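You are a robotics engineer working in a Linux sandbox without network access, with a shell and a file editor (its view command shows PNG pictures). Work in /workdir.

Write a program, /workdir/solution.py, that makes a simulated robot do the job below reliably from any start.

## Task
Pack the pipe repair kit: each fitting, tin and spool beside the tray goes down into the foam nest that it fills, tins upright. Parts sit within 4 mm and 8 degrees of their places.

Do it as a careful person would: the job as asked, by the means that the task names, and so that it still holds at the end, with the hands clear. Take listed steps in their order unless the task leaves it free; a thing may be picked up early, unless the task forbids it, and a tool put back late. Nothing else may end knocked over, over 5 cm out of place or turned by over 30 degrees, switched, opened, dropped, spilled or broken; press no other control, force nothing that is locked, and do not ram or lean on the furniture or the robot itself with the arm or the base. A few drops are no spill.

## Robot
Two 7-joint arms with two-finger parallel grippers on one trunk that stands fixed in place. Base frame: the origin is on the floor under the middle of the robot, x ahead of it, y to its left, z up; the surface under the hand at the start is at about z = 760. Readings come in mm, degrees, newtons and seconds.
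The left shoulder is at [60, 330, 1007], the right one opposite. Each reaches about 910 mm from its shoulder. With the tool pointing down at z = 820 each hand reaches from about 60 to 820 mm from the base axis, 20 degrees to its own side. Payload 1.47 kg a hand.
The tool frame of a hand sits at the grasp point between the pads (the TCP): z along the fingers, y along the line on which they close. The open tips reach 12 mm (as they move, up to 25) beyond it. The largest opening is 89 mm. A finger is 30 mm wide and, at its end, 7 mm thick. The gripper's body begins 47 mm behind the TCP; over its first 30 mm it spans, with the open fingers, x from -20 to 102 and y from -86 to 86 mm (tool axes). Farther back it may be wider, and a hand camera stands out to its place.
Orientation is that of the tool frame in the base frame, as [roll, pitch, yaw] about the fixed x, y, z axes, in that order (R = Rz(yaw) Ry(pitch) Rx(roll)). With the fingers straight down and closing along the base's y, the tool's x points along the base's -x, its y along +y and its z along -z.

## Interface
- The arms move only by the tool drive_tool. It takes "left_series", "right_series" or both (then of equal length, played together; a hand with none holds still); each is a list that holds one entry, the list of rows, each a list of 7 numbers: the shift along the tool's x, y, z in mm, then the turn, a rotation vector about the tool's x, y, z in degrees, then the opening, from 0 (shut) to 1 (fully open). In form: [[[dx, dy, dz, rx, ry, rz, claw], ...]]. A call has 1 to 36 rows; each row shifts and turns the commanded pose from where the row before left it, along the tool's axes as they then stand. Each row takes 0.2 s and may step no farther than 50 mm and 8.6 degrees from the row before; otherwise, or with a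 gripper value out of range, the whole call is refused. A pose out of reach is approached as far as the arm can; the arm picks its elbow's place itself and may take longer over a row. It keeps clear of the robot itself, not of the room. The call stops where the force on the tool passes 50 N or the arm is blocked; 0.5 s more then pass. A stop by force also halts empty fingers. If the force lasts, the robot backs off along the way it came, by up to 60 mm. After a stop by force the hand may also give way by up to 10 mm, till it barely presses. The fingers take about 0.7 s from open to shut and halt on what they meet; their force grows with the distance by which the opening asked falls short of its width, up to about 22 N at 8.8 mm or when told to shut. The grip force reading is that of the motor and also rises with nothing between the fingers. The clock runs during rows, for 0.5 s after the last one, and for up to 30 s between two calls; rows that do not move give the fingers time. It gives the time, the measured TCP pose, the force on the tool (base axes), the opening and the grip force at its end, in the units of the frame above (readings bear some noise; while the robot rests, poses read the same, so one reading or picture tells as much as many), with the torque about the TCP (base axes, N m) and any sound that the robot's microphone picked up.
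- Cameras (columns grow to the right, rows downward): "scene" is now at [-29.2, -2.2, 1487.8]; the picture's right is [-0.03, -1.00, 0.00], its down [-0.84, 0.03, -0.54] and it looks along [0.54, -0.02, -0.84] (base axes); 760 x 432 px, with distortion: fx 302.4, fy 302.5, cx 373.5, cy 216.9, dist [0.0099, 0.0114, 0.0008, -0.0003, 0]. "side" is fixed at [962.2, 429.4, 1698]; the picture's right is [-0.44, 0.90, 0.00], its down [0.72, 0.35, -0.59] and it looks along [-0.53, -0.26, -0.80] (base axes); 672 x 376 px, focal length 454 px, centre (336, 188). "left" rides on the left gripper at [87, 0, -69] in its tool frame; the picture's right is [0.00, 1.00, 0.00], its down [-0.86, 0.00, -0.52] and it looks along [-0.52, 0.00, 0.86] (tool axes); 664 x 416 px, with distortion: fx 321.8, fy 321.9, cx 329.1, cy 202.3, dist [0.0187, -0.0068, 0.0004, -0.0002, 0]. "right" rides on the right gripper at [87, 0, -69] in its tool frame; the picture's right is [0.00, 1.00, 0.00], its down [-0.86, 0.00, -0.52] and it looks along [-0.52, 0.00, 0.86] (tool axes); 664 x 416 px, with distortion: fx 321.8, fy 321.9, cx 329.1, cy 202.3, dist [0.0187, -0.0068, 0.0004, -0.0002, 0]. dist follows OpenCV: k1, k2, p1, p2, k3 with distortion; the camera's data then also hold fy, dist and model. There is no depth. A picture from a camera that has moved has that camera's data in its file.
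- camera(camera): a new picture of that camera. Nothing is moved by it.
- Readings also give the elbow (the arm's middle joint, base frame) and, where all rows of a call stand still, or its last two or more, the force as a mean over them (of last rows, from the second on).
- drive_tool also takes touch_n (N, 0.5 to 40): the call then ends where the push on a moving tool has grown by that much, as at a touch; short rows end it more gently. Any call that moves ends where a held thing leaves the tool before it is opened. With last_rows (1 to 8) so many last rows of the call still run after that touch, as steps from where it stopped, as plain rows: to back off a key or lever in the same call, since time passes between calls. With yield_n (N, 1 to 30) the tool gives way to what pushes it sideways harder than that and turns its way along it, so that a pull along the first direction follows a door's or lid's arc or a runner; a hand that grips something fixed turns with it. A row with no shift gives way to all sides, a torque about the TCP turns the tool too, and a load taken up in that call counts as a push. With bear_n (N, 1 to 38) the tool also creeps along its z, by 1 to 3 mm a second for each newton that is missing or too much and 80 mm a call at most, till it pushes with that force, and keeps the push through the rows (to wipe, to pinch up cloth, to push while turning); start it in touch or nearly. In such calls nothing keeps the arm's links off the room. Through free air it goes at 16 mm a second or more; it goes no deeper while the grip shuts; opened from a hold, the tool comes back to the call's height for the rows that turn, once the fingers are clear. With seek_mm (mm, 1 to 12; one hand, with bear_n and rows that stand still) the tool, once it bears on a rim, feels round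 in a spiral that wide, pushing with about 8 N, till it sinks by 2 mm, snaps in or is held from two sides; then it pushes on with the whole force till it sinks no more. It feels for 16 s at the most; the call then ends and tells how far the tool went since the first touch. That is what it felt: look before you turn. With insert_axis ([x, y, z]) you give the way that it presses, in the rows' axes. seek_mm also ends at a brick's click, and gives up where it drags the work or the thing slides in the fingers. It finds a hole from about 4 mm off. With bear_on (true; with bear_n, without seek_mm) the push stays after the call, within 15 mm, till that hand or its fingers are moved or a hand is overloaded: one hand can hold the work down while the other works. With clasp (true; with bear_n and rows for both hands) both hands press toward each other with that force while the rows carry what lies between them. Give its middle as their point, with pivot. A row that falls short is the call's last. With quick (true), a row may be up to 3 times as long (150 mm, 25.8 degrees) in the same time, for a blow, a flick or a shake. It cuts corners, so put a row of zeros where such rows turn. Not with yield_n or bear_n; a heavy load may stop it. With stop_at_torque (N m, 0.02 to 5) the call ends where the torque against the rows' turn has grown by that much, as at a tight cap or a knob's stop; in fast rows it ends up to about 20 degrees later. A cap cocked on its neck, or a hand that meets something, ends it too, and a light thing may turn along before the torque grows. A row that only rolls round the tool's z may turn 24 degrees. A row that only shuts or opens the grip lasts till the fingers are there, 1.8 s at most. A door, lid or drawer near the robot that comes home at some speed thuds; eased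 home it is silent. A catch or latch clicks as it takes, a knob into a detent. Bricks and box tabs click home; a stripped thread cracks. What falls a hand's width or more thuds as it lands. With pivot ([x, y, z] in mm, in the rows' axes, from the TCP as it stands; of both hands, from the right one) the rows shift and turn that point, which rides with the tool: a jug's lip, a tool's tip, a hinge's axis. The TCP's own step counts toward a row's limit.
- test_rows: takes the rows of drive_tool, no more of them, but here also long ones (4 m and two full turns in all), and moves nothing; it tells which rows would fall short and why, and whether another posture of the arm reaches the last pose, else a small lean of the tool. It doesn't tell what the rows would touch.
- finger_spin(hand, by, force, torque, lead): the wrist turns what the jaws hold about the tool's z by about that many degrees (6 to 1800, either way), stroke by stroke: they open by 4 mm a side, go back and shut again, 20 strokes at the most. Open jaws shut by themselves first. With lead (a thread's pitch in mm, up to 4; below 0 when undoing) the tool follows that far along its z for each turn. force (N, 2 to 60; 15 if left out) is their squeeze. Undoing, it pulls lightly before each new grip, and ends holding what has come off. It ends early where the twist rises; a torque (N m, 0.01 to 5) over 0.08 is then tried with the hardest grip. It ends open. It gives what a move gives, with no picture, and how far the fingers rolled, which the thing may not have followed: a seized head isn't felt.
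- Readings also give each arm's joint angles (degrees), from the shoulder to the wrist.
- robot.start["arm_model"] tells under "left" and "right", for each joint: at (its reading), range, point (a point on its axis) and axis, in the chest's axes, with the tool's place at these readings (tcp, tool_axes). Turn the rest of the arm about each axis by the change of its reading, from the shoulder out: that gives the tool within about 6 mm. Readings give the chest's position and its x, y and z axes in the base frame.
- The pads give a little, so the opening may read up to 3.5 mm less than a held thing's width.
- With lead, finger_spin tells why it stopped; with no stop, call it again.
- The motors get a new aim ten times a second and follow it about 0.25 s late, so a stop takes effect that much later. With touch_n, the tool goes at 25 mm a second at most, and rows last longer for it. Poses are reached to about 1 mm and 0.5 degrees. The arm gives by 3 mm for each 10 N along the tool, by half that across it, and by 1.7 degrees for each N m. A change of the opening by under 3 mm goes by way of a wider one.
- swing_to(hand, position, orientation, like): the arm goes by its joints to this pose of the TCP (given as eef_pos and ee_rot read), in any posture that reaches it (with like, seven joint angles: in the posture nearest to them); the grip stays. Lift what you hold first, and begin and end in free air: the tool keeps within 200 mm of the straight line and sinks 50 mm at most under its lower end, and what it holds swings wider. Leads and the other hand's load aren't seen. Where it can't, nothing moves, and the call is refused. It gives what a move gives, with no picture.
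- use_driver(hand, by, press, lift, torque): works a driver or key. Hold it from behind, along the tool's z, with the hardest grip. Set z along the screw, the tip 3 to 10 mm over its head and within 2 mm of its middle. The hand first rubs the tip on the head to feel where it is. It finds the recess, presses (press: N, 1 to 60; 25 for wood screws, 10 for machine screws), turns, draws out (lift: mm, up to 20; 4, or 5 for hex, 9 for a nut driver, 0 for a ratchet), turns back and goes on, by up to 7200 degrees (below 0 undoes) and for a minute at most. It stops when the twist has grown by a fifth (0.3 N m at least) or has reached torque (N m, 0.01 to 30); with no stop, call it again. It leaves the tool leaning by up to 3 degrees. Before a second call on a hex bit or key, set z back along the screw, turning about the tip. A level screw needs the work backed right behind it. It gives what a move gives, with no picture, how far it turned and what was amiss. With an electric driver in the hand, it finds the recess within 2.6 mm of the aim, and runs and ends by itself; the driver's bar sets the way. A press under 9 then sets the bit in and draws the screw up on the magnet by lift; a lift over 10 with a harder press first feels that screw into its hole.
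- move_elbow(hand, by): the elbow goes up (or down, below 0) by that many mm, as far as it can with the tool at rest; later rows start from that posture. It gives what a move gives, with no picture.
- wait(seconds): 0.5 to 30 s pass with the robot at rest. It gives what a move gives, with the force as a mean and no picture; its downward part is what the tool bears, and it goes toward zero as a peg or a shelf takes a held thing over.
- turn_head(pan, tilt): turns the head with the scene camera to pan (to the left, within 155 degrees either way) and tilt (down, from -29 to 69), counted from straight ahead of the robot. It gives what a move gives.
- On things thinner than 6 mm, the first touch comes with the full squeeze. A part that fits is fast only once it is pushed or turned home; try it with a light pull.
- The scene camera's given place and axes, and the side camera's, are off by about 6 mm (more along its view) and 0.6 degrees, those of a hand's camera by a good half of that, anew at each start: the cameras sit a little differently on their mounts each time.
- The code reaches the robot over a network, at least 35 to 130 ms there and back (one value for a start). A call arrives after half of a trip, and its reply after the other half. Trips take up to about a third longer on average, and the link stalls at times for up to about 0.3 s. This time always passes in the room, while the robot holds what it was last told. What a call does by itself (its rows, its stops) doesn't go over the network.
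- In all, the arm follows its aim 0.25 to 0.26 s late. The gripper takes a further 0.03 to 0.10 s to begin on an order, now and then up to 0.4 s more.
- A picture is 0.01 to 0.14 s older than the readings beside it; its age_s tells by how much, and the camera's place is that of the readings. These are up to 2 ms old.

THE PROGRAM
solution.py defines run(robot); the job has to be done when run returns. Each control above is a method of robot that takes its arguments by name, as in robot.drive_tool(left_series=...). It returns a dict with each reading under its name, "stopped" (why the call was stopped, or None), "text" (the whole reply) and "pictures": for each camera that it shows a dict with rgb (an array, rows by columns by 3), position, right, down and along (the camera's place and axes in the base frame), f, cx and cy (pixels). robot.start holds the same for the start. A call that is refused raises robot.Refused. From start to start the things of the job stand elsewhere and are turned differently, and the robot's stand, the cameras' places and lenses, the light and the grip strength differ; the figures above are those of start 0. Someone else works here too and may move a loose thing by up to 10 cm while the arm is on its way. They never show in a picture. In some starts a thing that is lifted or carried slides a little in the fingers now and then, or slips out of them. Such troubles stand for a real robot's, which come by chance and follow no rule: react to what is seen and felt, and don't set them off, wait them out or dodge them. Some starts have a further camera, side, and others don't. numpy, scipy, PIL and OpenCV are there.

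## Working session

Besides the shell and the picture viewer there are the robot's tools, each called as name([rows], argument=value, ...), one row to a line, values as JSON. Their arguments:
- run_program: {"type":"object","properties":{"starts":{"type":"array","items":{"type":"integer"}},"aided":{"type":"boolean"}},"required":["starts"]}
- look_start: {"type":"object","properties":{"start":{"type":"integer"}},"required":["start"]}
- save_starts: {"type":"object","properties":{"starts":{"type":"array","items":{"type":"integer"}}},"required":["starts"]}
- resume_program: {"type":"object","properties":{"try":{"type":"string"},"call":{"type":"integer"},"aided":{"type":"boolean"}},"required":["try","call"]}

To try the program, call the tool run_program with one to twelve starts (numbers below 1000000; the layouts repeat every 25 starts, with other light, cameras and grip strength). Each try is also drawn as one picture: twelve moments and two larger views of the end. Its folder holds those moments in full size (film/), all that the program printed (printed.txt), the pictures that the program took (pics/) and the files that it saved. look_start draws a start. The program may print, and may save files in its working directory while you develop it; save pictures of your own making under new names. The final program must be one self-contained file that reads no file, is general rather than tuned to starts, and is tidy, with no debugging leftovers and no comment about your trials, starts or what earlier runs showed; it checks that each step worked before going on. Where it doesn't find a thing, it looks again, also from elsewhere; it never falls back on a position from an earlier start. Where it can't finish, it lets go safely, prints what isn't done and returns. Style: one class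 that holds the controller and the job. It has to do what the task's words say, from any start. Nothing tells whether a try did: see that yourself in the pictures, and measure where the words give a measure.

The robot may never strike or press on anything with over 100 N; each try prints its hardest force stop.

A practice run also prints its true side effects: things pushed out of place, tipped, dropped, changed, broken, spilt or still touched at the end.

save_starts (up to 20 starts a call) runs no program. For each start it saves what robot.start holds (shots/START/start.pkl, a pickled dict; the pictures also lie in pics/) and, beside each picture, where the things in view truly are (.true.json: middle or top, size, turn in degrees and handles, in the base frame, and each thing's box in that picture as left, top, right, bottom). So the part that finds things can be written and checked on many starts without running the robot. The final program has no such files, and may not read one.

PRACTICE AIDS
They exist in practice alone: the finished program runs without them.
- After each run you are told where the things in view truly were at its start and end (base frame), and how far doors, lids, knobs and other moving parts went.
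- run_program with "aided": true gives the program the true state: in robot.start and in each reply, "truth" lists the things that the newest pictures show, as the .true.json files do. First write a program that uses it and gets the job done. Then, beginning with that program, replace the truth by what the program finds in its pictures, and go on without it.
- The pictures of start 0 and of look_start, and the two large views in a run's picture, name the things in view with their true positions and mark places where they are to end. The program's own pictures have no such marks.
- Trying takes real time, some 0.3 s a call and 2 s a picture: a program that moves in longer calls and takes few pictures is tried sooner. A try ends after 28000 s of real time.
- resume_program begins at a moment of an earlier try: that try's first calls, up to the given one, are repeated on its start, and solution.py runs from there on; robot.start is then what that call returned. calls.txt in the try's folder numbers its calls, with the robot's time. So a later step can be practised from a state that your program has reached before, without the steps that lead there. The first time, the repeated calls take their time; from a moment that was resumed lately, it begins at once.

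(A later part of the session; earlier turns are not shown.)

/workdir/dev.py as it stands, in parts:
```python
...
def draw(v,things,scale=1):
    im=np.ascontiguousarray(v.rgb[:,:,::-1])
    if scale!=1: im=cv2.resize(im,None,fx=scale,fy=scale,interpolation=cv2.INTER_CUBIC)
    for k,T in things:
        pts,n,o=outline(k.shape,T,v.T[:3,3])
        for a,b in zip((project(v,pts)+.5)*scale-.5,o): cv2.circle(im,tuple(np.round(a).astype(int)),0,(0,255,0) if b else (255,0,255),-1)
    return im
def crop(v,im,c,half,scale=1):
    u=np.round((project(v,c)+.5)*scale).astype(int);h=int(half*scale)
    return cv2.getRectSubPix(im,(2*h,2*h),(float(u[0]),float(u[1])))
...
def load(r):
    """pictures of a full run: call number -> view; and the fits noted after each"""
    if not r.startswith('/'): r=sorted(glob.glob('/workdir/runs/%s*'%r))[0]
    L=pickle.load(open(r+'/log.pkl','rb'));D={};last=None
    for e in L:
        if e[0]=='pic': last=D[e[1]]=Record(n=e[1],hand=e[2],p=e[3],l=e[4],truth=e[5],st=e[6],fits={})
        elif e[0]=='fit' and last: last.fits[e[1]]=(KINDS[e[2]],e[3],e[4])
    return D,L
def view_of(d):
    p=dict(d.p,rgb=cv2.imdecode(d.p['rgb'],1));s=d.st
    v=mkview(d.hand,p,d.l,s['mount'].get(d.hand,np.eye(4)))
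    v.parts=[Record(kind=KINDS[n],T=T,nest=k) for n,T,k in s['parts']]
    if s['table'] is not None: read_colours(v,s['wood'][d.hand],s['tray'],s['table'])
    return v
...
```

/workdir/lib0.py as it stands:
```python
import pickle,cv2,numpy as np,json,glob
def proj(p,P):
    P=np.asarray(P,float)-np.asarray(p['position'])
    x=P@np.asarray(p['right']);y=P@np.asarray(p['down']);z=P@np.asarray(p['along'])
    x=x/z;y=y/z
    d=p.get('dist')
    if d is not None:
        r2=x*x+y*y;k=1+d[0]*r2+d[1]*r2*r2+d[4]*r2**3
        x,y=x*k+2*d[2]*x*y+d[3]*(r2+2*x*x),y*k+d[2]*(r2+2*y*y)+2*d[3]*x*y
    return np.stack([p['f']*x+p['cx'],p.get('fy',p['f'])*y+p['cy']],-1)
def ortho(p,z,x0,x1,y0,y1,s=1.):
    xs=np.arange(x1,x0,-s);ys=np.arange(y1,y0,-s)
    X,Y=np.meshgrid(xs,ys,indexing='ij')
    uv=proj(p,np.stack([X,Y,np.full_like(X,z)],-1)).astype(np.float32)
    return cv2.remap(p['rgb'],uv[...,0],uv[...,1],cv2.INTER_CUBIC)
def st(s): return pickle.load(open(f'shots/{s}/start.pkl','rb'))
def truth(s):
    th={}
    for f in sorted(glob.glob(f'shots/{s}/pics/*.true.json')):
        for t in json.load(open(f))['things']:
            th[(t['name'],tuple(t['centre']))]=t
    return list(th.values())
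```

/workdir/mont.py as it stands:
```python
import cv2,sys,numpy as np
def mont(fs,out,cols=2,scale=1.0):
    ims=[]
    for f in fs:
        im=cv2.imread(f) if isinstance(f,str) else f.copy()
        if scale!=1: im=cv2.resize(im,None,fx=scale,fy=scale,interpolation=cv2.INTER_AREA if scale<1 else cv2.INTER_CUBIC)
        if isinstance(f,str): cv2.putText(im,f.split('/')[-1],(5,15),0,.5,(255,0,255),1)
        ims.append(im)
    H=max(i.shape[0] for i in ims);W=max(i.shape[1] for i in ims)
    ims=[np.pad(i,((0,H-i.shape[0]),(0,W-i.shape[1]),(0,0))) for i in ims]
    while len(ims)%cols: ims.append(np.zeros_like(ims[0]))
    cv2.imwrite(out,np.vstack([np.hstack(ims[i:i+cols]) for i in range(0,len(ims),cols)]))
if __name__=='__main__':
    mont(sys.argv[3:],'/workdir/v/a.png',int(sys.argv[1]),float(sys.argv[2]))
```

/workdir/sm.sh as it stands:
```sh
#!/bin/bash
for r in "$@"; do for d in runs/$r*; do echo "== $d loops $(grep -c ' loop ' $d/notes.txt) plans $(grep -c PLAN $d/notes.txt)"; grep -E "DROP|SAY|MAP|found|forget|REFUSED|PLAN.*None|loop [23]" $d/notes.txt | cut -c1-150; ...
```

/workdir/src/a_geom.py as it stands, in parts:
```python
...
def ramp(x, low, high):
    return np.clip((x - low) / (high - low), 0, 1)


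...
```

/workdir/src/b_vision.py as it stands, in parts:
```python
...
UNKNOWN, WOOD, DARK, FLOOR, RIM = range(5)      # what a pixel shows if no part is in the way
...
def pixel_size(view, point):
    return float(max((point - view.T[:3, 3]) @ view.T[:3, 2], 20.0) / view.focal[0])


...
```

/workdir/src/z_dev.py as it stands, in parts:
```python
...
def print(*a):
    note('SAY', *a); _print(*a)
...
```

```bash
cd /workdir; ./sm.sh 013 | grep -v "on purpose"
```

```text
== runs/013_start15 loops 11 plans 29
 30 MAP 18 [0.9 0.7 0.8 0.8 0.9 0.8 0.8 0.9 0.8 0.8 0.9 0.8 0.8 0.9 0.9 0.9 0.8 0.7]
 37 DROP spool 11 14 [480.9 -85.1 841.0] [10.3 -155.6 80.3]
 46 found spool [480.4 -85.2 779.3] 0.00 0.87 2.22 7972.53
 46 MAP 18 1 []
 51 SAY the fingers did not close on the cap
 60 forget cap [275.6 18.9 773.1] -0.27 0.05 3.00
 60 MAP 18 1 []
 81 DROP cap 9 16 [384.2 -36.0 848.1] [-86.5 -106.5 88.1]
 90 MAP 18 2 []
102 loop 2.00 [3.3 -1.7 17.0]
107 loop 2.00 [2.8 -1.5 16.6]
112 loop 2.00 [-0.9 0.2 19.9]
113 loop 3.00 [0.8 -1.1 18.9]
118 loop 2.00 [-1.4 0.7 19.4]
119 loop 3.00 [-0.9 0.8 19.5]
120 SAY the cap does not go down
134 MAP 18 2 []
141 DROP cap 10 12 [421.2 -76.4 848.0] [-49.6 -147.2 88.0]
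150 found cap [422.3 -77.5 783.6] 164.98 0.84 1.67 2132.29
150 MAP 18 2 []
157 DROP plug 3 9 [335.7 -33.2 855.3] [-134.7 -103.8 95.3]
166 MAP 18 2 []
188 DROP tee 12 16 [478.0 22.9 851.8] [7.5 -47.7 91.8]
197 found tee [469.3 -7.4 797.5] 21.64 0.90 2.62 11119.08
197 MAP 18 3 []
197 PLAN right tee None [469.3 -7.4 797.5] 21.64 19.03 10.00 390.40
269 DROP plug 6 21 [465.9 237.3 861.9] [-4.0 166.6 101.9]
278 MAP 18 7 []
350 DROP coupling 7 21 [400.7 -193.7 870.1] [-70.1 -264.3 110.1]
359 found coupling [330.1 -204.4 776.8] 89.53 0.86 2.46 6678.30
359 MAP 18 12 []
359 PLAN left coupling None [330.1 -204.4 776.8] 89.53 20.60 70.00 840.70
378 MAP 18 12 []
385 DROP coupling 12 20 [511.3 -60.6 869.3] [41.0 -131.5 109.3]
394 MAP 18 12 []
447 PLAN right cement tin None [590.4 -279.9 796.7] 0.00 0.00 0.00 1103.80
481 MAP 18 17 []
488 MAP 18 17 []
495 MAP 18 17 []
496 SAY not packed: cap
== runs/013_start17 loops 107 plans 44
 30 MAP 18 [0.9 0.9 0.9 0.8 0.8 0.7 0.8 0.8 0.8 0.8 0.8 0.8 0.9 0.8 0.7 0.9 0.8 0.6]
 35 SAY the fingers did not close on the spool
 44 forget spool [280.6 -174.8 771.3] -0.28 0.04 2.63
 44 MAP 18 0 []
 64 DROP cap 2 9 [325.0 31.3 836.2] [-145.7 -89.0 76.2]
 73 MAP 18 1 []
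 93 DROP cap 9 11 [390.0 -60.7 848.2] [-80.8 -181.2 88.2]
102 found cap [391.7 -62.5 788.8] 49.07 0.96 1.94 2929.22
102 MAP 18 2 []
102 PLAN right cap None [391.7 -62.5 788.8] 49.07 19.12 30.00 178.50
121 MAP 18 2 []
128 DROP cap 8 13 [409.0 -36.9 875.7] [-62.1 -157.5 115.7]
137 found cap [569.9 7.2 786.7] 161.06 0.09 1.45 -280.35
137 found cap [372.0 -84.3 795.3] 177.52 0.96 2.39 2858.63
137 MAP 18 2 []
137 PLAN left cap None [372.0 -84.3 795.3] 177.52 41.38 50.00 246.40
157 MAP 18 2 []
157 PLAN left cap None [278.5 -181.0 773.4] 90.00 30.00 60.00 309.50
176 MAP 18 2 []
188 loop 2.00 [-0.4 -0.7 8.0]
189 loop 3.00 [-1.0 -1.6 8.1]
204 DROP spool 12 27 [543.5 216.0 841.3] [73.1 96.2 81.3]
213 found coupling [529.7 302.2 787.0] 0.00 0.23 1.73 611.74
213 found spool [538.4 287.5 794.3] 0.00 0.84 2.64 8508.86
213 MAP 18 3 []
233 DROP cap 6 15 [354.4 61.4 847.6] [-115.1 -59.1 87.6]
242 MAP 18 4 []
262 DROP plug 8 24 [361.5 311.4 854.0] [-109.2 191.0 94.0]
271 forget tee [392.3 399.6 776.7] 0.35 0.22 2.82
271 forget elbow [289.7 379.5 776.7] 0.06 0.11 2.56
271 MAP 18 5 []
283 loop 2.00 [-1.8 -1.5 12.2]
294 loop 2.00 [-1.2 -1.3 11.6]
300 loop 2.00 [-1.5 -0.9 11.9]
302 SAY the plug does not go down
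303 DROP plug 14 18 [347.6 351.0 855.2] [-122.4 231.1 95.2]
313 forget elbow [266.5 380.4 776.7] 0.14 0.16 2.42
313 MAP 18 5 []
333 DROP plug 21 26 [419.4 31.6 862.0] [-50.8 -88.8 102.0]
342 found plug [383.8 282.7 779.4] 69.49 0.28 1.58 521.40
342 found plug [563.5 208.9 789.8] 19.68 0.25 0.84 72.70
342 found plug [389.4 272.6 792.5] 65.19 0.26 2.42 410.47
342 found plug [396.7 78.8 783.5] 76.72 0.26 2.21 582.29
342 found plug [373.2 168.7 784.9] 62.66 0.22 2.45 150.47
342 found plug [392.0 276.2 786.2] 96.30 0.21 1.76 387.24
342 MAP 17 6 ['plug']
356 found plug [496.2 265.5 800.5] 156.11 0.14 3.13 -357.09
356 found plug [380.3 256.3 779.4] 73.76 0.22 3.00 19.90
356 found coupling [796.5 257.6 787.0] 0.00 0.36 0.97 1317.84
356 found cap [816.9 264.6 773.1] 0.00 0.36 0.68 677.68
356 found coupling [796.2 258.7 787.0] 0.00 0.36 0.98 1355.05
356 found plug [381.7 174.3 802.2] 40.18 0.21 3.68 124.30
356 MAP 17 6 ['plug']
371 found plug [378.1 259.4 777.0] 83.31 0.27 1.57 303.31
371 found coupling [338.7 382.0 787.0] 0.00 0.26 2.00 1951.87
371 found plug [468.6 259.7 787.9] 156.27 0.13 2.38 -320.96
371 found coupling [338.8 399.4 787.0] 0.00 0.25 1.83 1810.67
371 found cap [623.2 129.7 773.1] 0.00 -0.21 1.91 -1760.72
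371 found coupling [797.2 258.4 787.0] 0.00 0.47 0.27 539.17
371 MAP 17 6 ['plug']
423 loop 2.00 [-0.6 -1.0 29.7]
424 loop 3.00 [-0.7 -0.9 29.7]
429 loop 2.00 [-0.3 -0.8 29.7]
430 loop 3.00 [-0.0 -0.6 29.8]
435 loop 2.00 [-0.7 -0.3 29.8]
436 loop 3.00 [-0.9 -0.1 29.8]
441 loop 2.00 [-0.2 -0.4 29.9]
442 loop 3.00 [-0.9 0.1 30.0]
443 SAY the elbow does not go down
457 found plug [392.1 268.8 793.8] 48.52 0.29 2.23 572.16
457 found cap [817.5 262.1 773.1] 0.00 0.53 1.00 628.59
457 found coupling [652.3 437.4 787.0] 0.00 0.22 2.73 302.08
457 found plug [390.1 84.9 789.5] 53.76 0.69 0.78 1135.46
457 MAP 18 9 []
457 PLAN left plug None [390.1 84.9 789.5] 53.76 17.12 40.00 917.90
461 SAY the fingers did not close on the plug
470 forget plug [388.1 84.5 789.5] 0.11 0.18 2.57
470 found plug [371.6 88.1 786.2] 29.75 0.31 1.90 532.00
470 found plug [384.3 279.7 783.4] 68.09 0.26 1.71 280.02
470 found plug [373.3 76.0 789.4] 24.25 0.35 2.07 655.93
470 found plug [561.9 213.7 786.9] 28.20 0.28 1.16 157.31
470 MAP 17 9 ['plug']
484 found plug [377.1 259.3 777.0] 79.08 0.27 2.57 241.19
484 found coupling [797.0 258.9 787.0] 0.00 0.39 0.97 1485.42
484 found cap [816.2 266.1 773.1] 0.00 0.38 0.68 762.62
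484 found coupling [796.9 259.1 787.0] 0.00 0.39 0.95 1468.71
484 found plug [379.2 174.9 794.7] 43.15 0.23 3.67 284.34
484 MAP 17 8 ['plug']
499 found plug [380.0 259.7 778.4] 72.36 0.24 1.75 300.54
499 found coupling [338.7 383.5 787.0] 0.00 0.23 2.00 1691.65
499 found coupling [340.5 391.6 787.0] 0.00 0.22 1.94 1703.60
499 found plug [621.0 129.0 775.5] 0.00 -0.13 1.71 -1661.27
499 found coupling [796.6 258.8 787.0] 0.00 0.46 0.28 547.75
499 MAP 17 8 ['plug']
499 PLAN right cap None [388.3 -63.4 781.1] 0.00 10.00 10.00 1014.20
540 PLAN left elbow None [244.0 382.7 776.7] 0.00 10.00 10.00 1103.60
564 loop 2.00 [0.1 -0.3 29.6]
565 loop 3.00 [0.7 0.5 29.5]
570 loop 2.00 [0.2 0.9 29.9]
571 loop 3.00 [0.7 0.4 29.6]
576 loop 2.00 [0.4 0.1 29.9]
577 loop 3.00 [0.7 -0.3 29.7]
582 loop 2.00 [-0.6 0.4 30.0]
583 loop 3.00 [-0.8 0.7 30.0]
584 SAY the elbow does not go down
598 found plug [374.3 77.4 783.4] 90.54 0.39 2.21 1343.54
598 found plug [553.9 278.8 785.8] 126.69 0.28 0.71 228.84
598 found plug [310.0 242.7 791.6] 54.34 -0.18 2.42 -2554.13
598 MAP 17 10 ['plug']
612 found plug [380.9 251.1 778.8] 77.42 0.24 3.01 51.97
612 found coupling [796.2 257.9 787.0] 0.00 0.39 0.97 1447.84
612 found coupling [813.3 249.8 787.0] 0.00 0.37 0.45 651.65
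612 found coupling [796.0 258.3 787.0] 0.00 0.39 0.96 1441.86
612 MAP 17 10 ['plug']
627 found plug [383.0 279.8 778.6] 127.34 0.27 2.03 446.04
627 found coupling [341.4 385.5 787.0] 0.00 0.22 2.00 1670.57
627 found plug [621.1 129.1 775.5] 0.00 -0.12 1.72 -1590.79
627 found coupling [797.3 258.6 787.0] 0.00 0.47 0.28 553.52
627 MAP 17 10 ['plug']
639 loop 2.00 [-0.4 0.2 29.8]
640 loop 3.00 [-0.3 0.7 29.8]
645 loop 2.00 [-0.5 0.5 29.8]
646 loop 3.00 [-0.7 -0.4 29.9]
651 loop 2.00 [-0.2 0.6 29.5]
652 loop 3.00 [-0.2 0.4 29.5]
657 loop 2.00 [-0.4 0.3 29.6]
658 loop 3.00 [0.2 -0.1 29.9]
659 SAY the elbow does not go down
673 found coupling [295.7 395.1 787.0] 0.00 0.22 2.00 1323.19
673 found coupling [324.8 382.7 787.0] 0.00 0.21 2.00 1254.59
673 found plug [388.6 262.5 783.0] 49.93 0.21 2.53 -118.37
673 found plug [377.3 85.3 792.8] 25.63 0.30 1.82 572.54
673 found plug [548.5 281.6 790.3] 32.77 0.38 0.67 377.05
673 MAP 17 10 ['plug']
687 found plug [383.2 276.4 783.8] 56.02 0.21 2.49 164.00
687 found coupling [339.7 395.3 787.0] 0.00 0.24 1.94 1848.26
687 found coupling [330.7 385.6 787.0] 0.00 0.22 2.00 1618.86
687 found cap [623.4 158.2 773.1] 0.00 -0.23 1.91 -1974.18
687 found coupling [796.9 258.7 787.0] 0.00 0.48 0.29 568.15
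687 MAP 17 10 ['plug']
702 found plug [380.6 263.3 777.9] 110.08 0.26 2.73 184.68
702 found cap [808.2 262.9 773.1] 0.00 0.41 1.29 1074.26
702 found coupling [813.9 250.0 787.0] 0.00 0.37 0.45 637.39
702 found coupling [795.8 258.5 787.0] 0.00 0.39 0.99 1443.72
702 MAP 17 10 ['plug']
714 loop 2.00 [0.1 -1.9 29.9]
715 loop 3.00 [0.3 -1.7 29.9]
720 loop 2.00 [-0.1 -0.8 29.9]
721 loop 3.00 [-0.5 -0.6 29.9]
726 loop 2.00 [0.8 0.4 30.3]
727 loop 3.00 [0.5 -0.5 29.9]
732 loop 2.00 [0.1 0.5 30.3]
733 loop 3.00 [-0.1 1.0 30.3]
734 SAY the elbow does not go down
748 found plug [376.2 77.3 783.2] 90.37 0.38 2.31 1336.90
748 found plug [559.3 282.6 782.2] 124.76 0.35 0.72 280.63
748 MAP 17 10 ['plug']
762 found plug [379.7 257.3 779.1] 73.20 0.21 2.95 150.20
762 found cap [621.8 129.5 773.1] 0.00 -0.25 2.82 -3017.89
762 found coupling [795.8 258.3 787.0] 0.00 0.40 0.93 1444.01
762 found coupling [813.4 249.7 787.0] 0.00 0.39 0.42 643.04
762 found coupling [795.6 258.2 787.0] 0.00 0.40 0.94 1440.97
762 MAP 17 10 ['plug']
777 found plug [383.4 279.8 773.3] 86.06 0.20 1.20 239.39
777 found coupling [330.0 383.5 787.0] 0.00 0.21 2.00 1582.47
777 found coupling [346.4 376.3 787.0] 0.00 0.22 2.00 1536.37
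777 found cap [623.5 172.9 773.1] 0.00 -0.22 1.91 -1779.47
777 found coupling [797.6 258.8 787.0] 0.00 0.48 0.28 563.94
777 MAP 17 10 ['plug']
789 loop 2.00 [1.0 -0.7 29.8]
790 loop 3.00 [0.9 -1.0 29.9]
795 loop 2.00 [0.2 -1.6 29.7]
796 loop 3.00 [0.6 -1.1 29.8]
801 loop 2.00 [-0.1 -1.3 29.6]
802 loop 3.00 [0.2 -0.2 29.6]
807 loop 2.00 [0.8 -1.1 29.9]
808 loop 3.00 [-0.0 -0.5 29.7]
809 SAY the elbow does not go down
823 found coupling [285.9 386.8 787.0] 0.00 0.20 2.00 955.93
823 found coupling [321.0 388.5 787.0] 0.00 0.22 2.00 1329.31
823 found plug [387.5 261.9 786.3] 98.07 0.18 2.53 -231.41
823 found plug [373.3 81.0 786.4] 81.56 0.33 1.60 759.39
823 found coupling [314.1 384.6 787.0] 0.00 0.22 2.00 1351.43
823 found plug [550.5 288.0 789.8] 61.25 0.46 0.59 389.09
823 MAP 18 10 []
835 loop 2.00 [1.6 -0.4 30.0]
836 loop 3.00 [1.8 -0.2 30.0]
841 loop 2.00 [1.6 0.3 30.3]
842 loop 3.00 [1.2 -0.6 30.0]
847 loop 2.00 [1.3 -0.5 30.0]
848 loop 3.00 [1.4 -0.2 29.9]
853 loop 2.00 [0.4 0.4 30.2]
854 loop 3.00 [0.9 0.7 29.9]
855 SAY the elbow does not go down
869 MAP 18 10 []
881 loop 2.00 [-0.9 0.1 29.8]
882 loop 3.00 [-0.5 -0.3 29.8]
887 loop 2.00 [-0.7 0.3 29.8]
888 loop 3.00 [-0.8 0.2 29.8]
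893 loop 2.00 [-0.6 -0.2 29.8]
894 loop 3.00 [0.3 -0.4 29.8]
899 loop 2.00 [-0.3 0.1 29.7]
900 loop 3.00 [0.0 -0.5 29.9]
901 SAY the elbow does not go down
915 MAP 18 10 []
927 loop 2.00 [0.1 -0.6 29.7]
928 loop 3.00 [0.1 -0.1 29.8]
933 loop 2.00 [-0.1 -0.3 29.8]
934 loop 3.00 [-0.6 0.1 29.7]
939 loop 2.00 [0.7 -1.0 29.7]
940 loop 3.00 [0.1 -0.5 29.7]
945 loop 2.00 [0.7 -0.7 30.0]
946 loop 3.00 [1.1 -0.1 30.0]
947 SAY the elbow does not go down
961 MAP 18 10 []
974 PLAN left plug None [550.5 288.0 789.8] 61.25 8.77 70.00 2038.80
977 SAY the plug is not where it was seen
985 forget plug [554.4 284.9 789.8] 0.17 0.30 2.79
985 found plug [382.5 262.2 785.2] 87.96 0.28 1.54 274.45
985 found coupling [799.6 259.9 787.0] 0.00 0.32 1.17 802.79
985 found plug [385.8 284.6 786.9] 94.51 0.31 1.63 441.62
985 found coupling [813.7 259.9 787.0] 0.00 0.32 0.66 542.25
985 found plug [378.2 79.2 785.0] 88.01 0.73 0.72 1051.63
985 MAP 18 11 []
1038 PLAN right cement tin None [646.6 -248.5 796.7] 0.00 0.00 0.00 2176.20
1072 forget plug [377.9 78.4 785.0] 0.41 0.61 2.26
1072 found plug [372.1 83.7 783.5] 76.97 0.37 2.21 1047.27
1072 found plug [375.1 78.7 780.4] 25.51 0.45 1.85 1253.47
1072 found coupling [801.9 263.3 787.0] 0.00 0.31 1.00 350.83
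1072 found coupling [363.1 402.6 787.0] 0.00 0.16 1.50 1004.63
1072 MAP 18 16 []
1072 PLAN left plug None [375.1 78.7 780.4] 25.51 6.55 20.00 2248.70
1074 SAY the plug is not where it was seen
1082 forget plug [373.7 78.3 780.4] 0.31 0.51 2.02
1082 found plug [375.2 78.5 787.4] 34.26 0.30 2.71 725.15
1082 found plug [377.1 88.3 801.5] 64.62 0.27 2.66 560.47
1082 MAP 17 16 ['plug']
1096 found coupling [442.9 308.1 787.0] 0.00 0.02 2.69 -1207.38
1096 found coupling [795.9 257.2 787.0] 0.00 0.36 0.97 1310.44
1096 found cap [818.1 264.9 773.1] 0.00 0.36 0.63 636.75
1096 found coupling [795.8 257.7 787.0] 0.00 0.36 0.96 1286.70
1096 MAP 17 16 ['plug']
1111 found coupling [341.2 376.8 787.0] 0.00 0.24 2.00 1718.89
1111 found coupling [330.5 380.6 787.0] 0.00 0.22 2.00 1662.03
1111 found cap [624.9 178.6 773.1] 0.00 -0.21 1.97 -1885.99
1111 found coupling [797.7 259.4 787.0] 0.00 0.44 0.28 518.43
1111 MAP 17 16 ['plug']
1118 found coupling [802.0 258.4 787.0] 0.00 0.41 0.76 587.31
1118 found coupling [338.6 384.8 787.0] 0.00 0.27 0.78 1028.79
1118 found plug [379.1 78.5 785.4] 24.73 0.40 1.80 759.86
1118 found coupling [793.4 258.0 787.0] 0.00 0.36 0.82 435.31
1118 MAP 17 16 ['plug']
1122 REFUSED swing_to it found no way there; nothing moved
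1132 found coupling [801.2 261.0 787.0] 0.00 0.32 1.22 828.19
1132 found plug [385.5 80.7 793.3] 27.79 0.40 0.99 554.38
1132 found coupling [804.3 263.7 787.0] 0.00 0.33 1.20 727.78
1132 found coupling [795.2 258.8 787.0] 0.00 0.38 1.27 918.50
1132 found coupling [337.6 379.9 787.0] 0.00 0.30 0.38 946.47
1132 found plug [340.5 -71.7 805.0] 66.61 -0.18 1.59 -2396.74
1132 MAP 17 16 ['plug']
1147 found coupling [802.9 256.1 787.0] 0.00 0.30 3.21 1508.99
1147 found coupling [800.4 260.1 787.0] 0.00 0.33 3.24 1931.13
1147 found coupling [799.9 260.8 787.0] 0.00 0.32 3.25 1897.07
1147 found plug [377.5 80.4 784.5] 29.14 0.44 1.54 1015.51
1147 found plug [375.3 78.6 782.6] 15.76 0.46 1.39 802.64
1147 MAP 18 16 []
1147 PLAN left plug None [375.3 78.6 782.6] 15.76 7.82 10.00 2387.50
1149 SAY the plug is not where it was seen
1157 forget plug [372.8 77.8 782.6] 0.19 0.33 2.12
1157 found plug [375.1 77.7 787.6] 33.08 0.30 2.63 824.45
1157 found plug [381.1 84.5 803.3] 25.08 0.24 2.84 563.49
1157 found coupling [349.5 401.8 787.0] 0.00 0.23 0.35 814.63
1157 found cap [231.0 465.3 773.1] 0.00 0.54 0.20 409.90
1157 MAP 17 16 ['plug']
1171 found coupling [812.2 261.3 787.0] 0.00 0.41 0.66 1300.12
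1171 found cap [817.4 264.7 773.1] 0.00 0.35 0.64 634.98
1171 found coupling [796.1 258.5 787.0] 0.00 0.39 0.96 1416.30
1171 MAP 17 16 ['plug']
1186 found coupling [349.2 396.5 787.0] 0.00 0.24 1.77 1951.35
1186 found coupling [339.3 379.1 787.0] 0.00 0.27 2.00 2019.03
1186 found coupling [591.6 411.6 787.0] 0.00 0.38 0.87 1886.58
1186 found coupling [343.4 405.1 787.0] 0.00 0.26 1.70 2088.42
1186 found plug [620.9 171.3 774.8] 7.10 -0.12 1.68 -1543.90
1186 found coupling [797.5 258.9 787.0] 0.00 0.48 0.27 553.47
1186 found coupling [364.1 424.0 787.0] 0.00 0.24 1.03 1305.57
1186 MAP 17 16 ['plug']
1193 found coupling [801.2 257.9 787.0] 0.00 0.42 0.79 629.08
1193 found plug [379.2 78.5 786.2] 24.95 0.38 1.76 749.25
1193 MAP 17 16 ['plug']
1194 SAY not packed: plug, elbow
== runs/013_start18 loops 4 plans 30
 30 MAP 18 [0.9 0.9 0.7 0.8 0.9 0.8 0.8 0.9 0.8 0.9 0.9 0.8 0.9 0.9 0.8 0.9 0.8 0.9]
 51 DROP cap 6 9 [367.8 -23.0 836.8] [-103.2 -143.8 76.8]
 60 found plug [375.5 92.3 775.5] 0.00 0.15 1.57 -354.97
 60 found cap [348.3 3.9 799.4] 11.78 0.96 2.69 3531.98
 60 MAP 18 1 []
 79 DROP cap 2 11 [348.1 -129.8 847.8] [-122.7 -250.5 87.8]
 88 MAP 18 2 []
122 DROP plug 13 19 [409.4 47.8 873.5] [-61.5 -73.1 113.5]
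131 found coupling [326.3 443.2 787.0] 0.00 0.90 0.42 2540.60
131 MAP 17 4 ['plug']
145 forget coupling [308.9 379.8 787.0] 0.11 0.07 2.00
145 found coupling [797.2 259.1 787.0] 0.00 0.50 0.27 588.92
145 found plug [616.3 56.5 787.6] 5.06 -0.14 1.77 -1712.26
145 MAP 17 4 ['plug']
160 found coupling [502.5 460.3 787.0] 0.00 0.29 1.73 1118.60
160 found coupling [323.1 392.0 787.0] 0.00 0.12 4.12 134.64
160 found cap [623.9 136.7 773.1] 0.00 -0.23 2.87 -2795.33
160 found coupling [797.3 257.8 787.0] 0.00 0.46 0.89 1801.18
160 found coupling [796.8 257.3 787.0] 0.00 0.46 0.91 1817.66
160 found coupling [797.0 258.0 787.0] 0.00 0.46 0.91 1804.59
160 found cap [508.8 464.5 773.1] 0.00 0.21 2.09 253.73
160 MAP 17 4 ['plug']
167 DROP spool 10 27 [526.6 276.6 840.8] [55.2 156.5 80.8]
176 found spool [523.1 344.6 786.6] 40.82 0.82 2.60 8578.42
176 found plug [375.5 99.3 786.2] 102.37 0.65 0.67 979.75
176 found elbow [821.6 253.1 776.7] 0.00 0.41 0.49 458.98
176 found plug [375.5 99.3 786.2] 102.37 0.65 0.67 979.75
176 found elbow [821.6 253.1 776.7] 0.00 0.41 0.49 458.98
176 MAP 18 4 []
197 DROP plug 6 25 [405.0 395.8 875.3] [-66.9 275.5 115.3]
206 MAP 18 5 []
213 DROP elbow 8 19 [466.0 297.4 875.6] [-4.9 177.5 115.6]
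222 MAP 18 5 []
229 DROP tee 6 19 [484.2 -50.8 844.2] [13.3 -171.0 84.2]
238 MAP 18 5 []
273 DROP tee 10 19 [442.8 176.0 859.2] [-28.7 55.6 99.2]
282 forget plug [374.3 96.8 786.2] 0.39 0.59 1.74
282 found tee [383.0 232.8 797.2] 21.66 0.88 2.36 9120.97
282 found plug [372.7 96.1 783.2] 102.66 0.40 1.65 947.96
282 found coupling [334.0 395.6 787.0] 0.00 0.22 2.82 2026.09
282 found coupling [341.0 389.8 787.0] 0.00 0.22 2.66 1911.00
282 found coupling [331.9 386.4 787.0] 0.00 0.17 2.98 1233.25
282 found plug [372.7 96.1 783.2] 102.66 0.40 1.65 947.96
282 MAP 17 7 ['plug']
296 found coupling [342.0 391.7 787.0] 0.00 0.17 4.03 1456.43
296 found coupling [328.1 413.8 787.0] 0.00 0.33 3.25 3342.97
296 found coupling [324.3 400.9 787.0] 0.00 0.16 3.80 1209.63
296 found coupling [599.6 78.9 787.0] 0.00 0.03 2.81 -1487.98
296 found coupling [796.8 257.4 787.0] 0.00 0.47 0.90 1871.52
296 found coupling [796.7 257.5 787.0] 0.00 0.46 0.90 1851.28
296 found coupling [320.8 378.2 787.0] 0.00 0.07 4.35 -1100.11
296 found coupling [797.1 257.6 787.0] 0.00 0.47 0.89 1857.85
296 MAP 17 7 ['plug']
311 found coupling [797.2 259.4 787.0] 0.00 0.49 0.28 581.72
311 found plug [621.3 75.0 775.5] 0.00 -0.16 1.72 -1830.78
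311 MAP 17 7 ['plug']
311 PLAN right tee None [382.7 233.8 797.2] 21.66 11.27 20.00 595.80
329 found plug [372.7 97.4 782.8] 98.80 0.44 1.56 1161.33
329 found plug [372.9 97.1 783.1] 99.01 0.45 1.56 1169.00
329 MAP 17 7 ['plug']
350 SAY stopped in row 12 (left hand): the held thing left the tool; the commanded pose is now the measured one
359 found plug [373.0 97.9 784.3] 97.90 0.46 0.71 614.10
359 found coupling [511.4 521.8 787.0] 0.00 0.17 1.71 532.47
359 MAP 18 8 []
372 PLAN left cross None [595.0 -245.9 776.7] 0.00 30.00 30.00 726.40
392 MAP 18 9 []
471 PLAN right cement tin None [553.2 -387.6 796.7] 0.00 0.00 0.00 931.60
478 SAY stopped in row 12 (right hand): the held thing left the tool; the commanded pose is now the measured one
487 MAP 18 15 []
487 PLAN right cement tin None [527.1 -349.4 796.7] 0.01 0.01 0.00 961.30
494 SAY stopped in row 9 (right hand): the held thing left the tool; the commanded pose is now the measured one
503 MAP 18 15 []
503 PLAN right cement tin None [511.9 -318.5 796.7] 0.00 0.00 0.00 994.80
539 MAP 18 16 []
546 MAP 18 16 []
553 MAP 18 16 []
554 SAY not packed: plug, elbow
== runs/013_start20 loops 1 plans 26
 30 MAP 18 [0.8 0.9 0.8 0.8 0.8 0.9 0.9 0.9 0.8 0.9 0.8 0.8 0.7 0.8 0.8 0.7 0.9 0.8]
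 50 DROP spool 5 19 [353.8 -404.8 868.0] [-116.8 -375.4 108.0]
 59 forget valve [271.2 -340.8 790.1] -0.26 0.11 2.55
 59 MAP 18 1 []
 79 DROP cap 9 14 [408.4 -166.8 848.7] [-62.1 -137.3 88.7]
 88 found coupling [468.1 -401.2 787.0] 0.00 0.24 0.78 981.75
 88 found cap [371.4 -126.8 787.1] 137.44 0.92 2.64 3649.98
 88 MAP 18 2 []
109 DROP tee 7 20 [357.9 13.6 833.5] [-112.6 43.1 73.5]
118 MAP 18 3 []
125 DROP elbow 6 18 [398.3 149.9 845.1] [-72.4 179.2 85.1]
134 MAP 18 3 []
154 DROP tee 8 22 [449.7 -213.3 872.3] [-20.7 -183.7 112.3]
163 MAP 18 4 []
196 DROP tee 12 25 [402.5 -32.4 852.7] [-68.4 -2.9 92.7]
205 found coupling [388.2 235.2 787.0] 0.00 0.37 1.00 1779.55
205 found tee [376.5 15.3 795.8] 30.30 0.95 2.79 12414.39
205 MAP 18 6 []
227 DROP plug 5 22 [485.8 191.6 867.2] [15.2 221.0 107.2]
236 MAP 18 7 []
256 DROP elbow 17 25 [376.4 62.8 853.3] [-94.9 92.3 93.3]
265 found elbow [385.2 108.4 791.8] 25.96 0.95 2.75 9442.73
265 MAP 18 8 []
265 PLAN left elbow None [385.2 108.4 791.8] 25.96 11.53 20.00 569.10
283 MAP 18 8 []
296 PLAN left spool None [499.8 358.7 771.3] 0.00 0.00 0.00 642.70
409 MAP 18 16 []
416 MAP 18 16 []
423 MAP 18 16 []
424 SAY not packed: cap, plug
== runs/013_start21 loops 1 plans 31
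 30 MAP 18 [0.8 0.9 0.8 0.8 0.8 1.0 0.9 0.8 0.9 0.8 0.9 0.8 0.7 0.8 0.9 0.8 0.8 0.8]
168 DROP tee 12 19 [470.8 116.5 852.6] [0.9 96.3 92.6]
177 found tee [407.8 186.1 799.7] 0.00 0.92 2.31 9525.68
177 MAP 18 10 []
237 DROP valve 18 22 [384.7 162.8 859.4] [-85.7 142.8 99.4]
246 found valve [393.2 141.5 798.1] 64.99 0.71 2.48 9783.72
246 MAP 18 14 []
246 PLAN right valve None [393.2 141.5 798.1] 64.99 14.11 60.00 446.40
250 SAY the fingers met something beside the valve
259 MAP 18 14 []
259 PLAN right valve None [393.7 141.2 798.1] 64.99 14.11 60.00 479.20
262 SAY the fingers met something beside the valve
271 MAP 18 14 []
271 PLAN right valve None [393.6 140.0 798.1] 64.99 14.11 60.00 499.20
274 SAY the fingers met something beside the valve
283 MAP 18 14 []
283 PLAN right valve None [393.6 141.2 798.1] 64.99 14.12 60.00 519.20
286 SAY the fingers met something beside the valve
295 MAP 18 14 []
295 PLAN right valve None [393.7 140.4 798.1] 64.99 14.12 60.00 539.60
314 MAP 18 14 []
347 DROP valve 9 23 [370.3 -80.3 858.7] [-100.2 -99.8 98.7]
356 forget cap [391.2 -163.5 781.1] 0.34 0.32 1.56
356 forget cap [367.6 -122.1 781.1] 0.25 0.30 2.32
356 found valve [358.4 -140.6 808.6] 72.71 0.78 2.45 10820.12
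356 found coupling [418.1 274.3 787.0] 0.00 0.31 0.15 555.58
356 found cap [361.5 -114.1 793.6] 96.59 0.34 1.48 432.47
356 found coupling [418.1 274.3 787.0] 0.00 0.31 0.15 555.58
356 MAP 16 14 ['cap']
370 found coupling [384.5 301.1 787.0] 0.00 0.40 1.12 2456.30
370 found cap [370.8 -113.3 780.8] 59.00 0.37 1.89 1152.77
370 found cap [368.6 -121.6 777.8] 171.78 0.58 0.98 1153.80
370 found coupling [422.6 265.4 787.0] 0.00 0.38 1.42 2722.67
370 found cap [368.9 -114.8 778.6] 56.58 0.42 1.58 1189.71
370 found coupling [796.2 158.0 787.0] 0.00 0.51 0.24 597.25
370 MAP 17 14 ['cap']
385 found cap [796.7 155.3 780.2] 133.97 0.56 2.29 1971.03
385 found cap [799.8 155.5 774.7] 91.14 0.47 2.36 1930.36
385 found cap [792.5 156.3 782.9] 108.09 0.52 2.29 1973.17
385 found plug [369.6 157.8 775.5] 0.00 0.03 2.14 -781.04
385 MAP 18 14 []
385 PLAN left valve None [358.0 -140.5 808.6] 72.72 62.84 10.00 733.80
388 SAY the fingers met something beside the valve
397 MAP 18 14 []
397 PLAN left cap None [792.5 156.3 782.9] 108.09 39.08 70.00 770.70
400 SAY the fingers met something beside the cap
409 MAP 18 14 []
409 PLAN left cap None [794.7 156.3 782.9] 108.09 68.54 40.00 808.40
413 SAY the fingers did not close on the cap
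422 MAP 18 14 []
422 PLAN left cap None [798.3 155.6 782.9] 108.09 39.08 70.00 846.50
425 SAY the fingers met something beside the cap
434 MAP 18 14 []
434 PLAN left cap None [799.1 154.1 782.9] 108.09 39.08 70.00 884.90
439 SAY the cap does not sit well in the fingers
448 MAP 18 14 []
448 PLAN right cement tin None [577.6 -416.6 796.7] 0.00 0.00 0.00 925.90
483 MAP 18 15 []
490 MAP 18 15 []
497 MAP 18 15 []
498 SAY not packed: cap, cap, valve
== runs/013_start22 loops 38 plans 32
 30 MAP 18 [0.8 0.9 0.8 0.8 0.9 0.9 0.8 0.7 0.9 0.9 0.7 0.8 0.9 0.8 0.8 0.7 0.7 0.8]
 50 DROP cap 4 8 [368.2 -123.8 837.1] [-103.1 -143.6 77.1]
 59 MAP 18 1 []
 79 DROP cap 10 17 [390.3 -175.3 874.7] [-80.9 -195.7 114.7]
 88 MAP 18 2 []
100 loop 2.00 [-0.6 1.5 11.0]
101 loop 3.00 [-1.6 1.4 11.3]
107 loop 2.00 [0.1 1.6 10.7]
108 loop 3.00 [-1.3 0.6 11.4]
114 loop 2.00 [-0.3 1.7 10.3]
115 loop 3.00 [-1.2 1.2 11.0]
121 loop 2.00 [-0.5 1.5 10.7]
122 loop 3.00 [-2.0 0.6 11.5]
124 SAY the cap does not go down
138 MAP 18 2 []
145 DROP cap 2 8 [432.4 -194.0 848.9] [-38.9 -213.9 88.9]
154 MAP 18 2 []
171 loop 2.00 [-1.5 1.1 9.8]
172 loop 3.00 [-1.7 0.4 10.5]
178 loop 2.00 [-1.4 0.8 10.2]
179 loop 3.00 [-1.9 0.4 10.6]
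186 SAY the cap does not go down
200 MAP 18 2 []
207 DROP cap 11 19 [365.8 -86.1 848.0] [-105.4 -105.7 88.0]
216 found cap [385.1 -19.7 781.7] 86.99 0.91 1.97 3167.82
216 MAP 18 2 []
243 loop 2.00 [-0.8 -1.1 10.6]
244 loop 3.00 [-1.0 -1.4 11.0]
250 loop 2.00 [-0.7 -0.7 10.8]
251 loop 3.00 [-0.8 -1.0 11.1]
257 loop 2.00 [-1.4 -0.0 11.2]
258 loop 3.00 [-0.4 -0.9 11.4]
264 loop 2.00 [-1.3 0.7 10.9]
265 loop 3.00 [-1.3 0.3 11.1]
267 SAY the cap does not go down
281 MAP 18 3 []
293 loop 2.00 [-2.3 -1.0 9.6]
294 loop 3.00 [-2.4 -1.0 9.5]
300 loop 2.00 [-3.6 -2.2 7.8]
304 SAY the cap is not seen in its place
312 forget cap [419.8 -128.0 781.1] 0.52 0.28 2.37
312 found cap [419.8 -128.2 792.0] 95.77 0.92 2.85 4012.04
312 MAP 18 3 []
312 PLAN left cap None [419.8 -128.2 792.0] 95.77 25.92 70.00 584.60
320 REFUSED swing_to it found no way there; nothing moved
329 REFUSED swing_to it found no way there; nothing moved
335 MAP 18 3 []
394 DROP tee 5 16 [416.0 224.4 852.1] [-54.7 204.8 92.1]
403 found tee [340.9 305.0 787.8] 89.28 0.88 2.53 9311.95
403 MAP 18 7 []
403 PLAN left tee None [340.9 305.0 787.8] 89.28 30.72 60.00 781.60
423 MAP 18 7 []
430 DROP tee 4 19 [356.4 210.7 853.7] [-114.5 191.4 93.7]
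439 found tee [340.1 325.3 787.2] 89.51 0.89 2.22 8430.35
439 MAP 18 7 []
439 PLAN left tee None [340.1 325.3 787.2] 89.51 69.51 20.00 861.10
459 MAP 18 7 []
466 DROP tee 8 18 [407.4 94.2 846.6] [-63.8 75.0 86.6]
475 found tee [420.9 143.4 799.7] 0.00 0.93 2.74 11914.72
475 MAP 18 7 []
495 DROP tee 14 17 [470.5 -27.9 866.6] [-1.0 -47.6 106.6]
504 found tee [457.6 -56.9 799.7] 0.00 0.80 2.68 9121.07
504 MAP 18 8 []
597 PLAN right cement tin None [616.0 -390.6 796.7] 0.00 0.00 0.00 1200.40
632 MAP 18 16 []
639 MAP 18 16 []
646 MAP 18 16 []
647 SAY not packed: cap, elbow
```

```bash
cd /workdir && cat > sm.sh <<'E'
#!/bin/bash
for r in "$@"; do for d in runs/$r*; do echo "== $d loops $(grep -c ' loop ' $d/notes.txt) plans $(grep -c PLAN $d/notes.txt)"; grep -E "DROP|SAY|MAP.*'|NEW|forget|REFUSED|PLAN.*None" $d/notes.txt | grep -v "on purpose" | cut -c1-110 | head -${N:-45}; done; done
E
cat > t24.py <<'E'
# crops: RUN n x y z  (repeat), gamma-lifted
from dev import *
a=sys.argv[1:];half=int(a.pop(0));ims=[];C={}
while a:
    r,n,x,y,z=a[:5];a=a[5:]
    if r not in C: C[r]=load(r)[0]
    for k in n.split(','):
        d=C[r][int(k)];v=view_of(d);v.rgb=np.uint8(255*(v.rgb/255.)**.7);c=np.array([x,y,z],float)
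        h=half/pixel_size(v,c);im=crop(v,draw(v,[],3),c,h,3);im=cv2.resize(im,(260,260),interpolation=cv2.INTER_AREA)
        cv2.putText(im,'%s %s'%(r[-2:],k),(5,15),0,.5,(255,0,255),1);ims.append(im)
mont(ims,'v/a.png',5,1)
E
awk '$1>=90 && $1<=100' runs/013_start15/notes.txt | cut -c1-110; awk '$1>=88 && $1<=99' runs/013_start22/notes.txt | cut -c1-110
```

```text
 90 tray [-0.1 -0.0 -0.0] 0.79
 90 MAP 18 2 []
 90 PLAN right cap 2 [262.1 19.5 773.1] 0.00 0.00 0.00 156.20
 92 look q0.77 s1.00 [0.6 -0.2 0.0 0.0 0.0 2.9]
 96 tight q0.60 s1.00 [-0.9 -0.2 0.0 0.0 0.0 0.0] 0.39
 96 loose q0.60 s1.00 [-0.9 -0.5 0.0 0.0 0.0 -2.4] 0.39
 96 grip q0.60 s1.00 [-0.9 -0.1 0.0 0.0 0.0 0.0] 0.39 32.40
 99 tight q0.00 s0.94 [-0.5 -0.1 -0.0 0.0 -0.0 0.0] 0.21
 99 loose q0.32 s0.92 [-0.3 -0.0 -5.0 0.0 -2.0 0.0] 0.48
 99 tray [0.2 -0.6 -0.0] 0.75
100 down [-0.2 0.1 20.1] 7.87
 88 tray [0.1 -0.0 0.0] 0.82
 88 MAP 18 2 []
 88 PLAN right cap 2 [474.2 -221.4 773.1] 0.00 0.00 0.00 154.40
 90 look q0.79 s1.00 [0.1 2.2 0.0 -0.0 0.0 -0.1]
 94 tight q0.52 s0.89 [-0.9 0.0 0.0 -0.0 -0.0 -0.0] 0.31
 94 loose q0.86 s0.89 [-4.0 0.0 -0.0 0.0 0.0 1.1] 0.62
 94 grip q0.86 s0.89 [-0.8 3.9 -0.0 0.0 0.0 1.1] 0.62 26.90
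 97 tight q0.53 s0.90 [0.3 0.0 0.0 -0.0 0.0 -0.0] 0.47
 97 loose q0.54 s0.90 [-0.3 0.0 0.6 0.0 -0.1 -0.0] 0.47
 97 tray [-0.4 -0.7 -0.0] 0.87
 98 down [-0.3 -0.3 13.3] 2.90
 99 loop 1.00 [0.1 1.1 11.5]
```

```bash
cd /workdir && python t24.py 45 013_start15 85,87,89,92,96 262 19 773  013_start22 83,85,87,90,94 474 -221 773 013_start17 338,340,342 378 79 783 013_start18 127,129 373 96 783 013_start21 242,244,246 393 141 798 013_start21 352,354 358 -140 800
```

```text
Traceback (most recent call last):
  File "/workdir/t24.py", line 8, in <module>
    d=C[r][int(k)];v=view_of(d);v.rgb=np.uint8(255*(v.rgb/255.)**.7);c=np.array([x,y,z],float)
      ~~~~^^^^^^^^
KeyError: 85
```

```bash
cd /workdir && python t24.py 45 013_start15 86,88,90,92,96 262 19 773  013_start22 84,86,88,90,94 474 -221 773 013_start17 338,340,342 378 79 783 013_start18 127,129 373 96 783 013_start21 242,244,246 393 141 798 013_start21 352,354 358 -140 800
```

```text
(no output)
```

View /workdir/v/a.png

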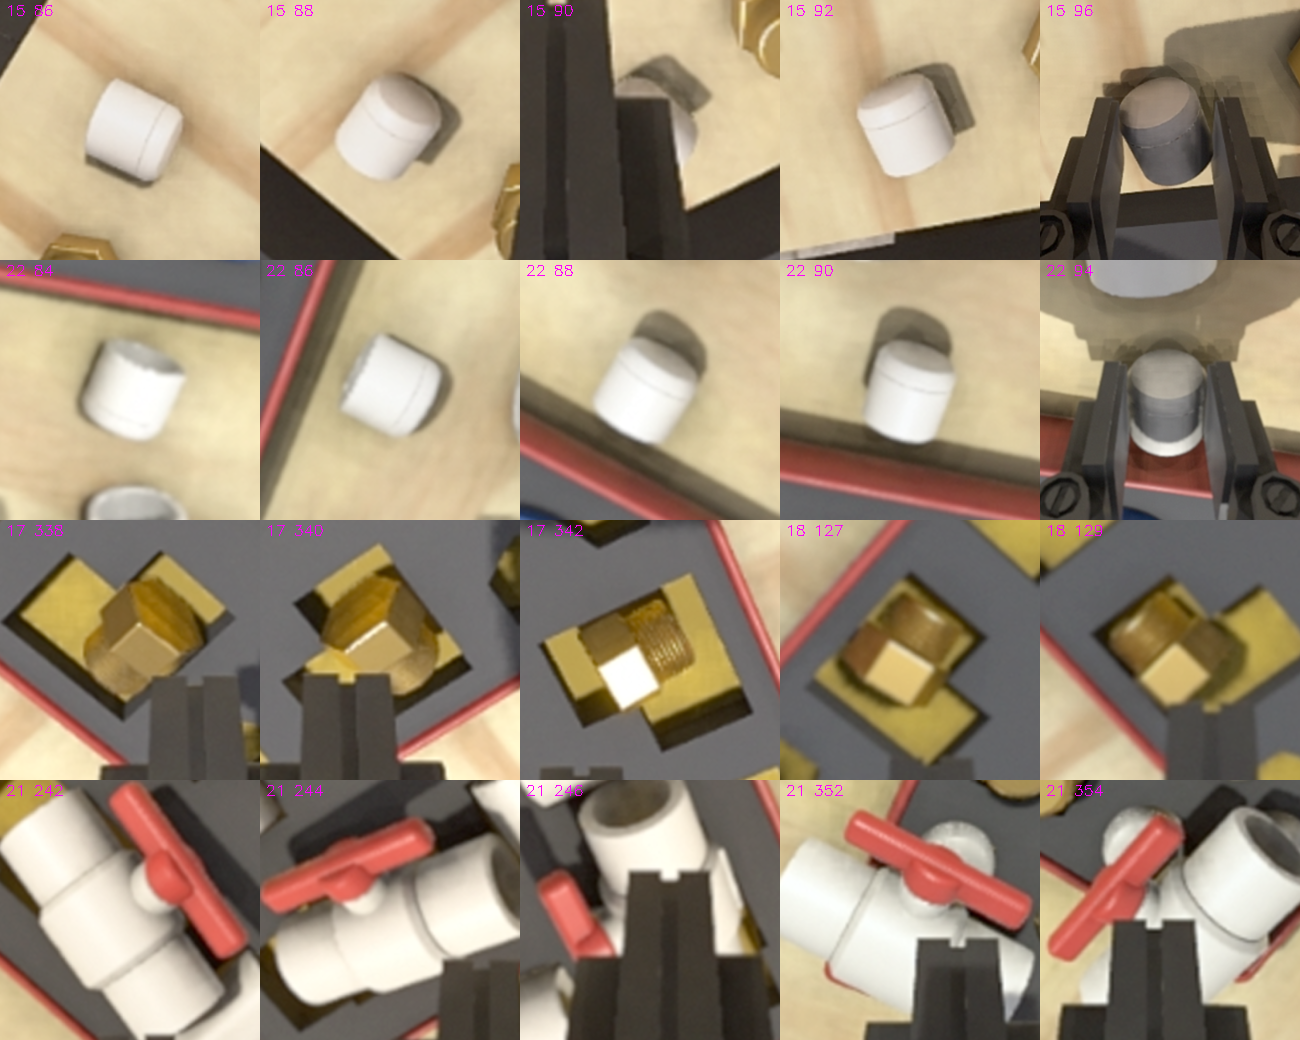

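```bash
cd /workdir && cat > t25.py <<'E'
from dev import *
ims=[]
for r,ns,c in (('013_start17',(338,340,342),(378,79,783)),('013_start18',(127,129,131),(373,96,783))):
    D,L=load(r)
    for n in ns:
        v=view_of(D[n]);c=np.array(c,float);h=90/pixel_size(v,c)
        red,blue,light=cv2.split(v.tint)
        m=(v.ground==FLOOR)&(light>4.6)
        print(r,n,np.percentile(red[m],[10,50,90]),np.percentile(blue[m],[10,50,90]),np.percentile((red/-blue)[m],[10,50,90]))
        for im in (np.ascontiguousarray(v.rgb[...,::-1]),cv2.applyColorMap(np.uint8(255*ramp(red,0,.7)),cv2.COLORMAP_TURBO),cv2.applyColorMap(np.uint8(255*ramp(-blue,0,2.2)),cv2.COLORMAP_TURBO),cv2.applyColorMap(np.uint8(255*ramp(red/np.maximum(-blue,.3),0,.6)),cv2.COLORMAP_TURBO)):
            ims.append(cv2.resize(crop(v,im,c,h),(200,200)))
ims=[ims[4*j+i] for i in range(4) for j in range(6)]
mont(ims,'v/a.png',6,1)
E
python t25.py
```

```text
013_start17 338 [-0.    0.19  0.2 ] [-1.22 -1.09  0.  ] [0.12 0.17 0.49]
013_start17 340 [-0.    0.18  0.2 ] [-1.22 -0.99  0.  ] [-0.22  0.18  0.56]
013_start17 342 [-0.01  0.03  0.2 ] [-1.17 -0.06  0.02] [-0.38  0.19  0.58]
013_start18 127 [0.17 0.18 0.18] [-1.2  -1.14 -0.85] [0.15 0.15 0.19]
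013_start18 129 [0.16 0.18 0.18] [-1.2  -1.14 -0.75] [0.15 0.15 0.21]
013_start18 131 [0.   0.18 0.18] [-1.21 -1.1  -0.01] [0.15 0.16 0.26]/workdir/t25.py:9: RuntimeWarning: divide by zero encountered in divide
  print(r,n,np.percentile(red[m],[10,50,90]),np.percentile(blue[m],[10,50,90]),np.percentile((red/-blue)[m],[10,50,90]))
```

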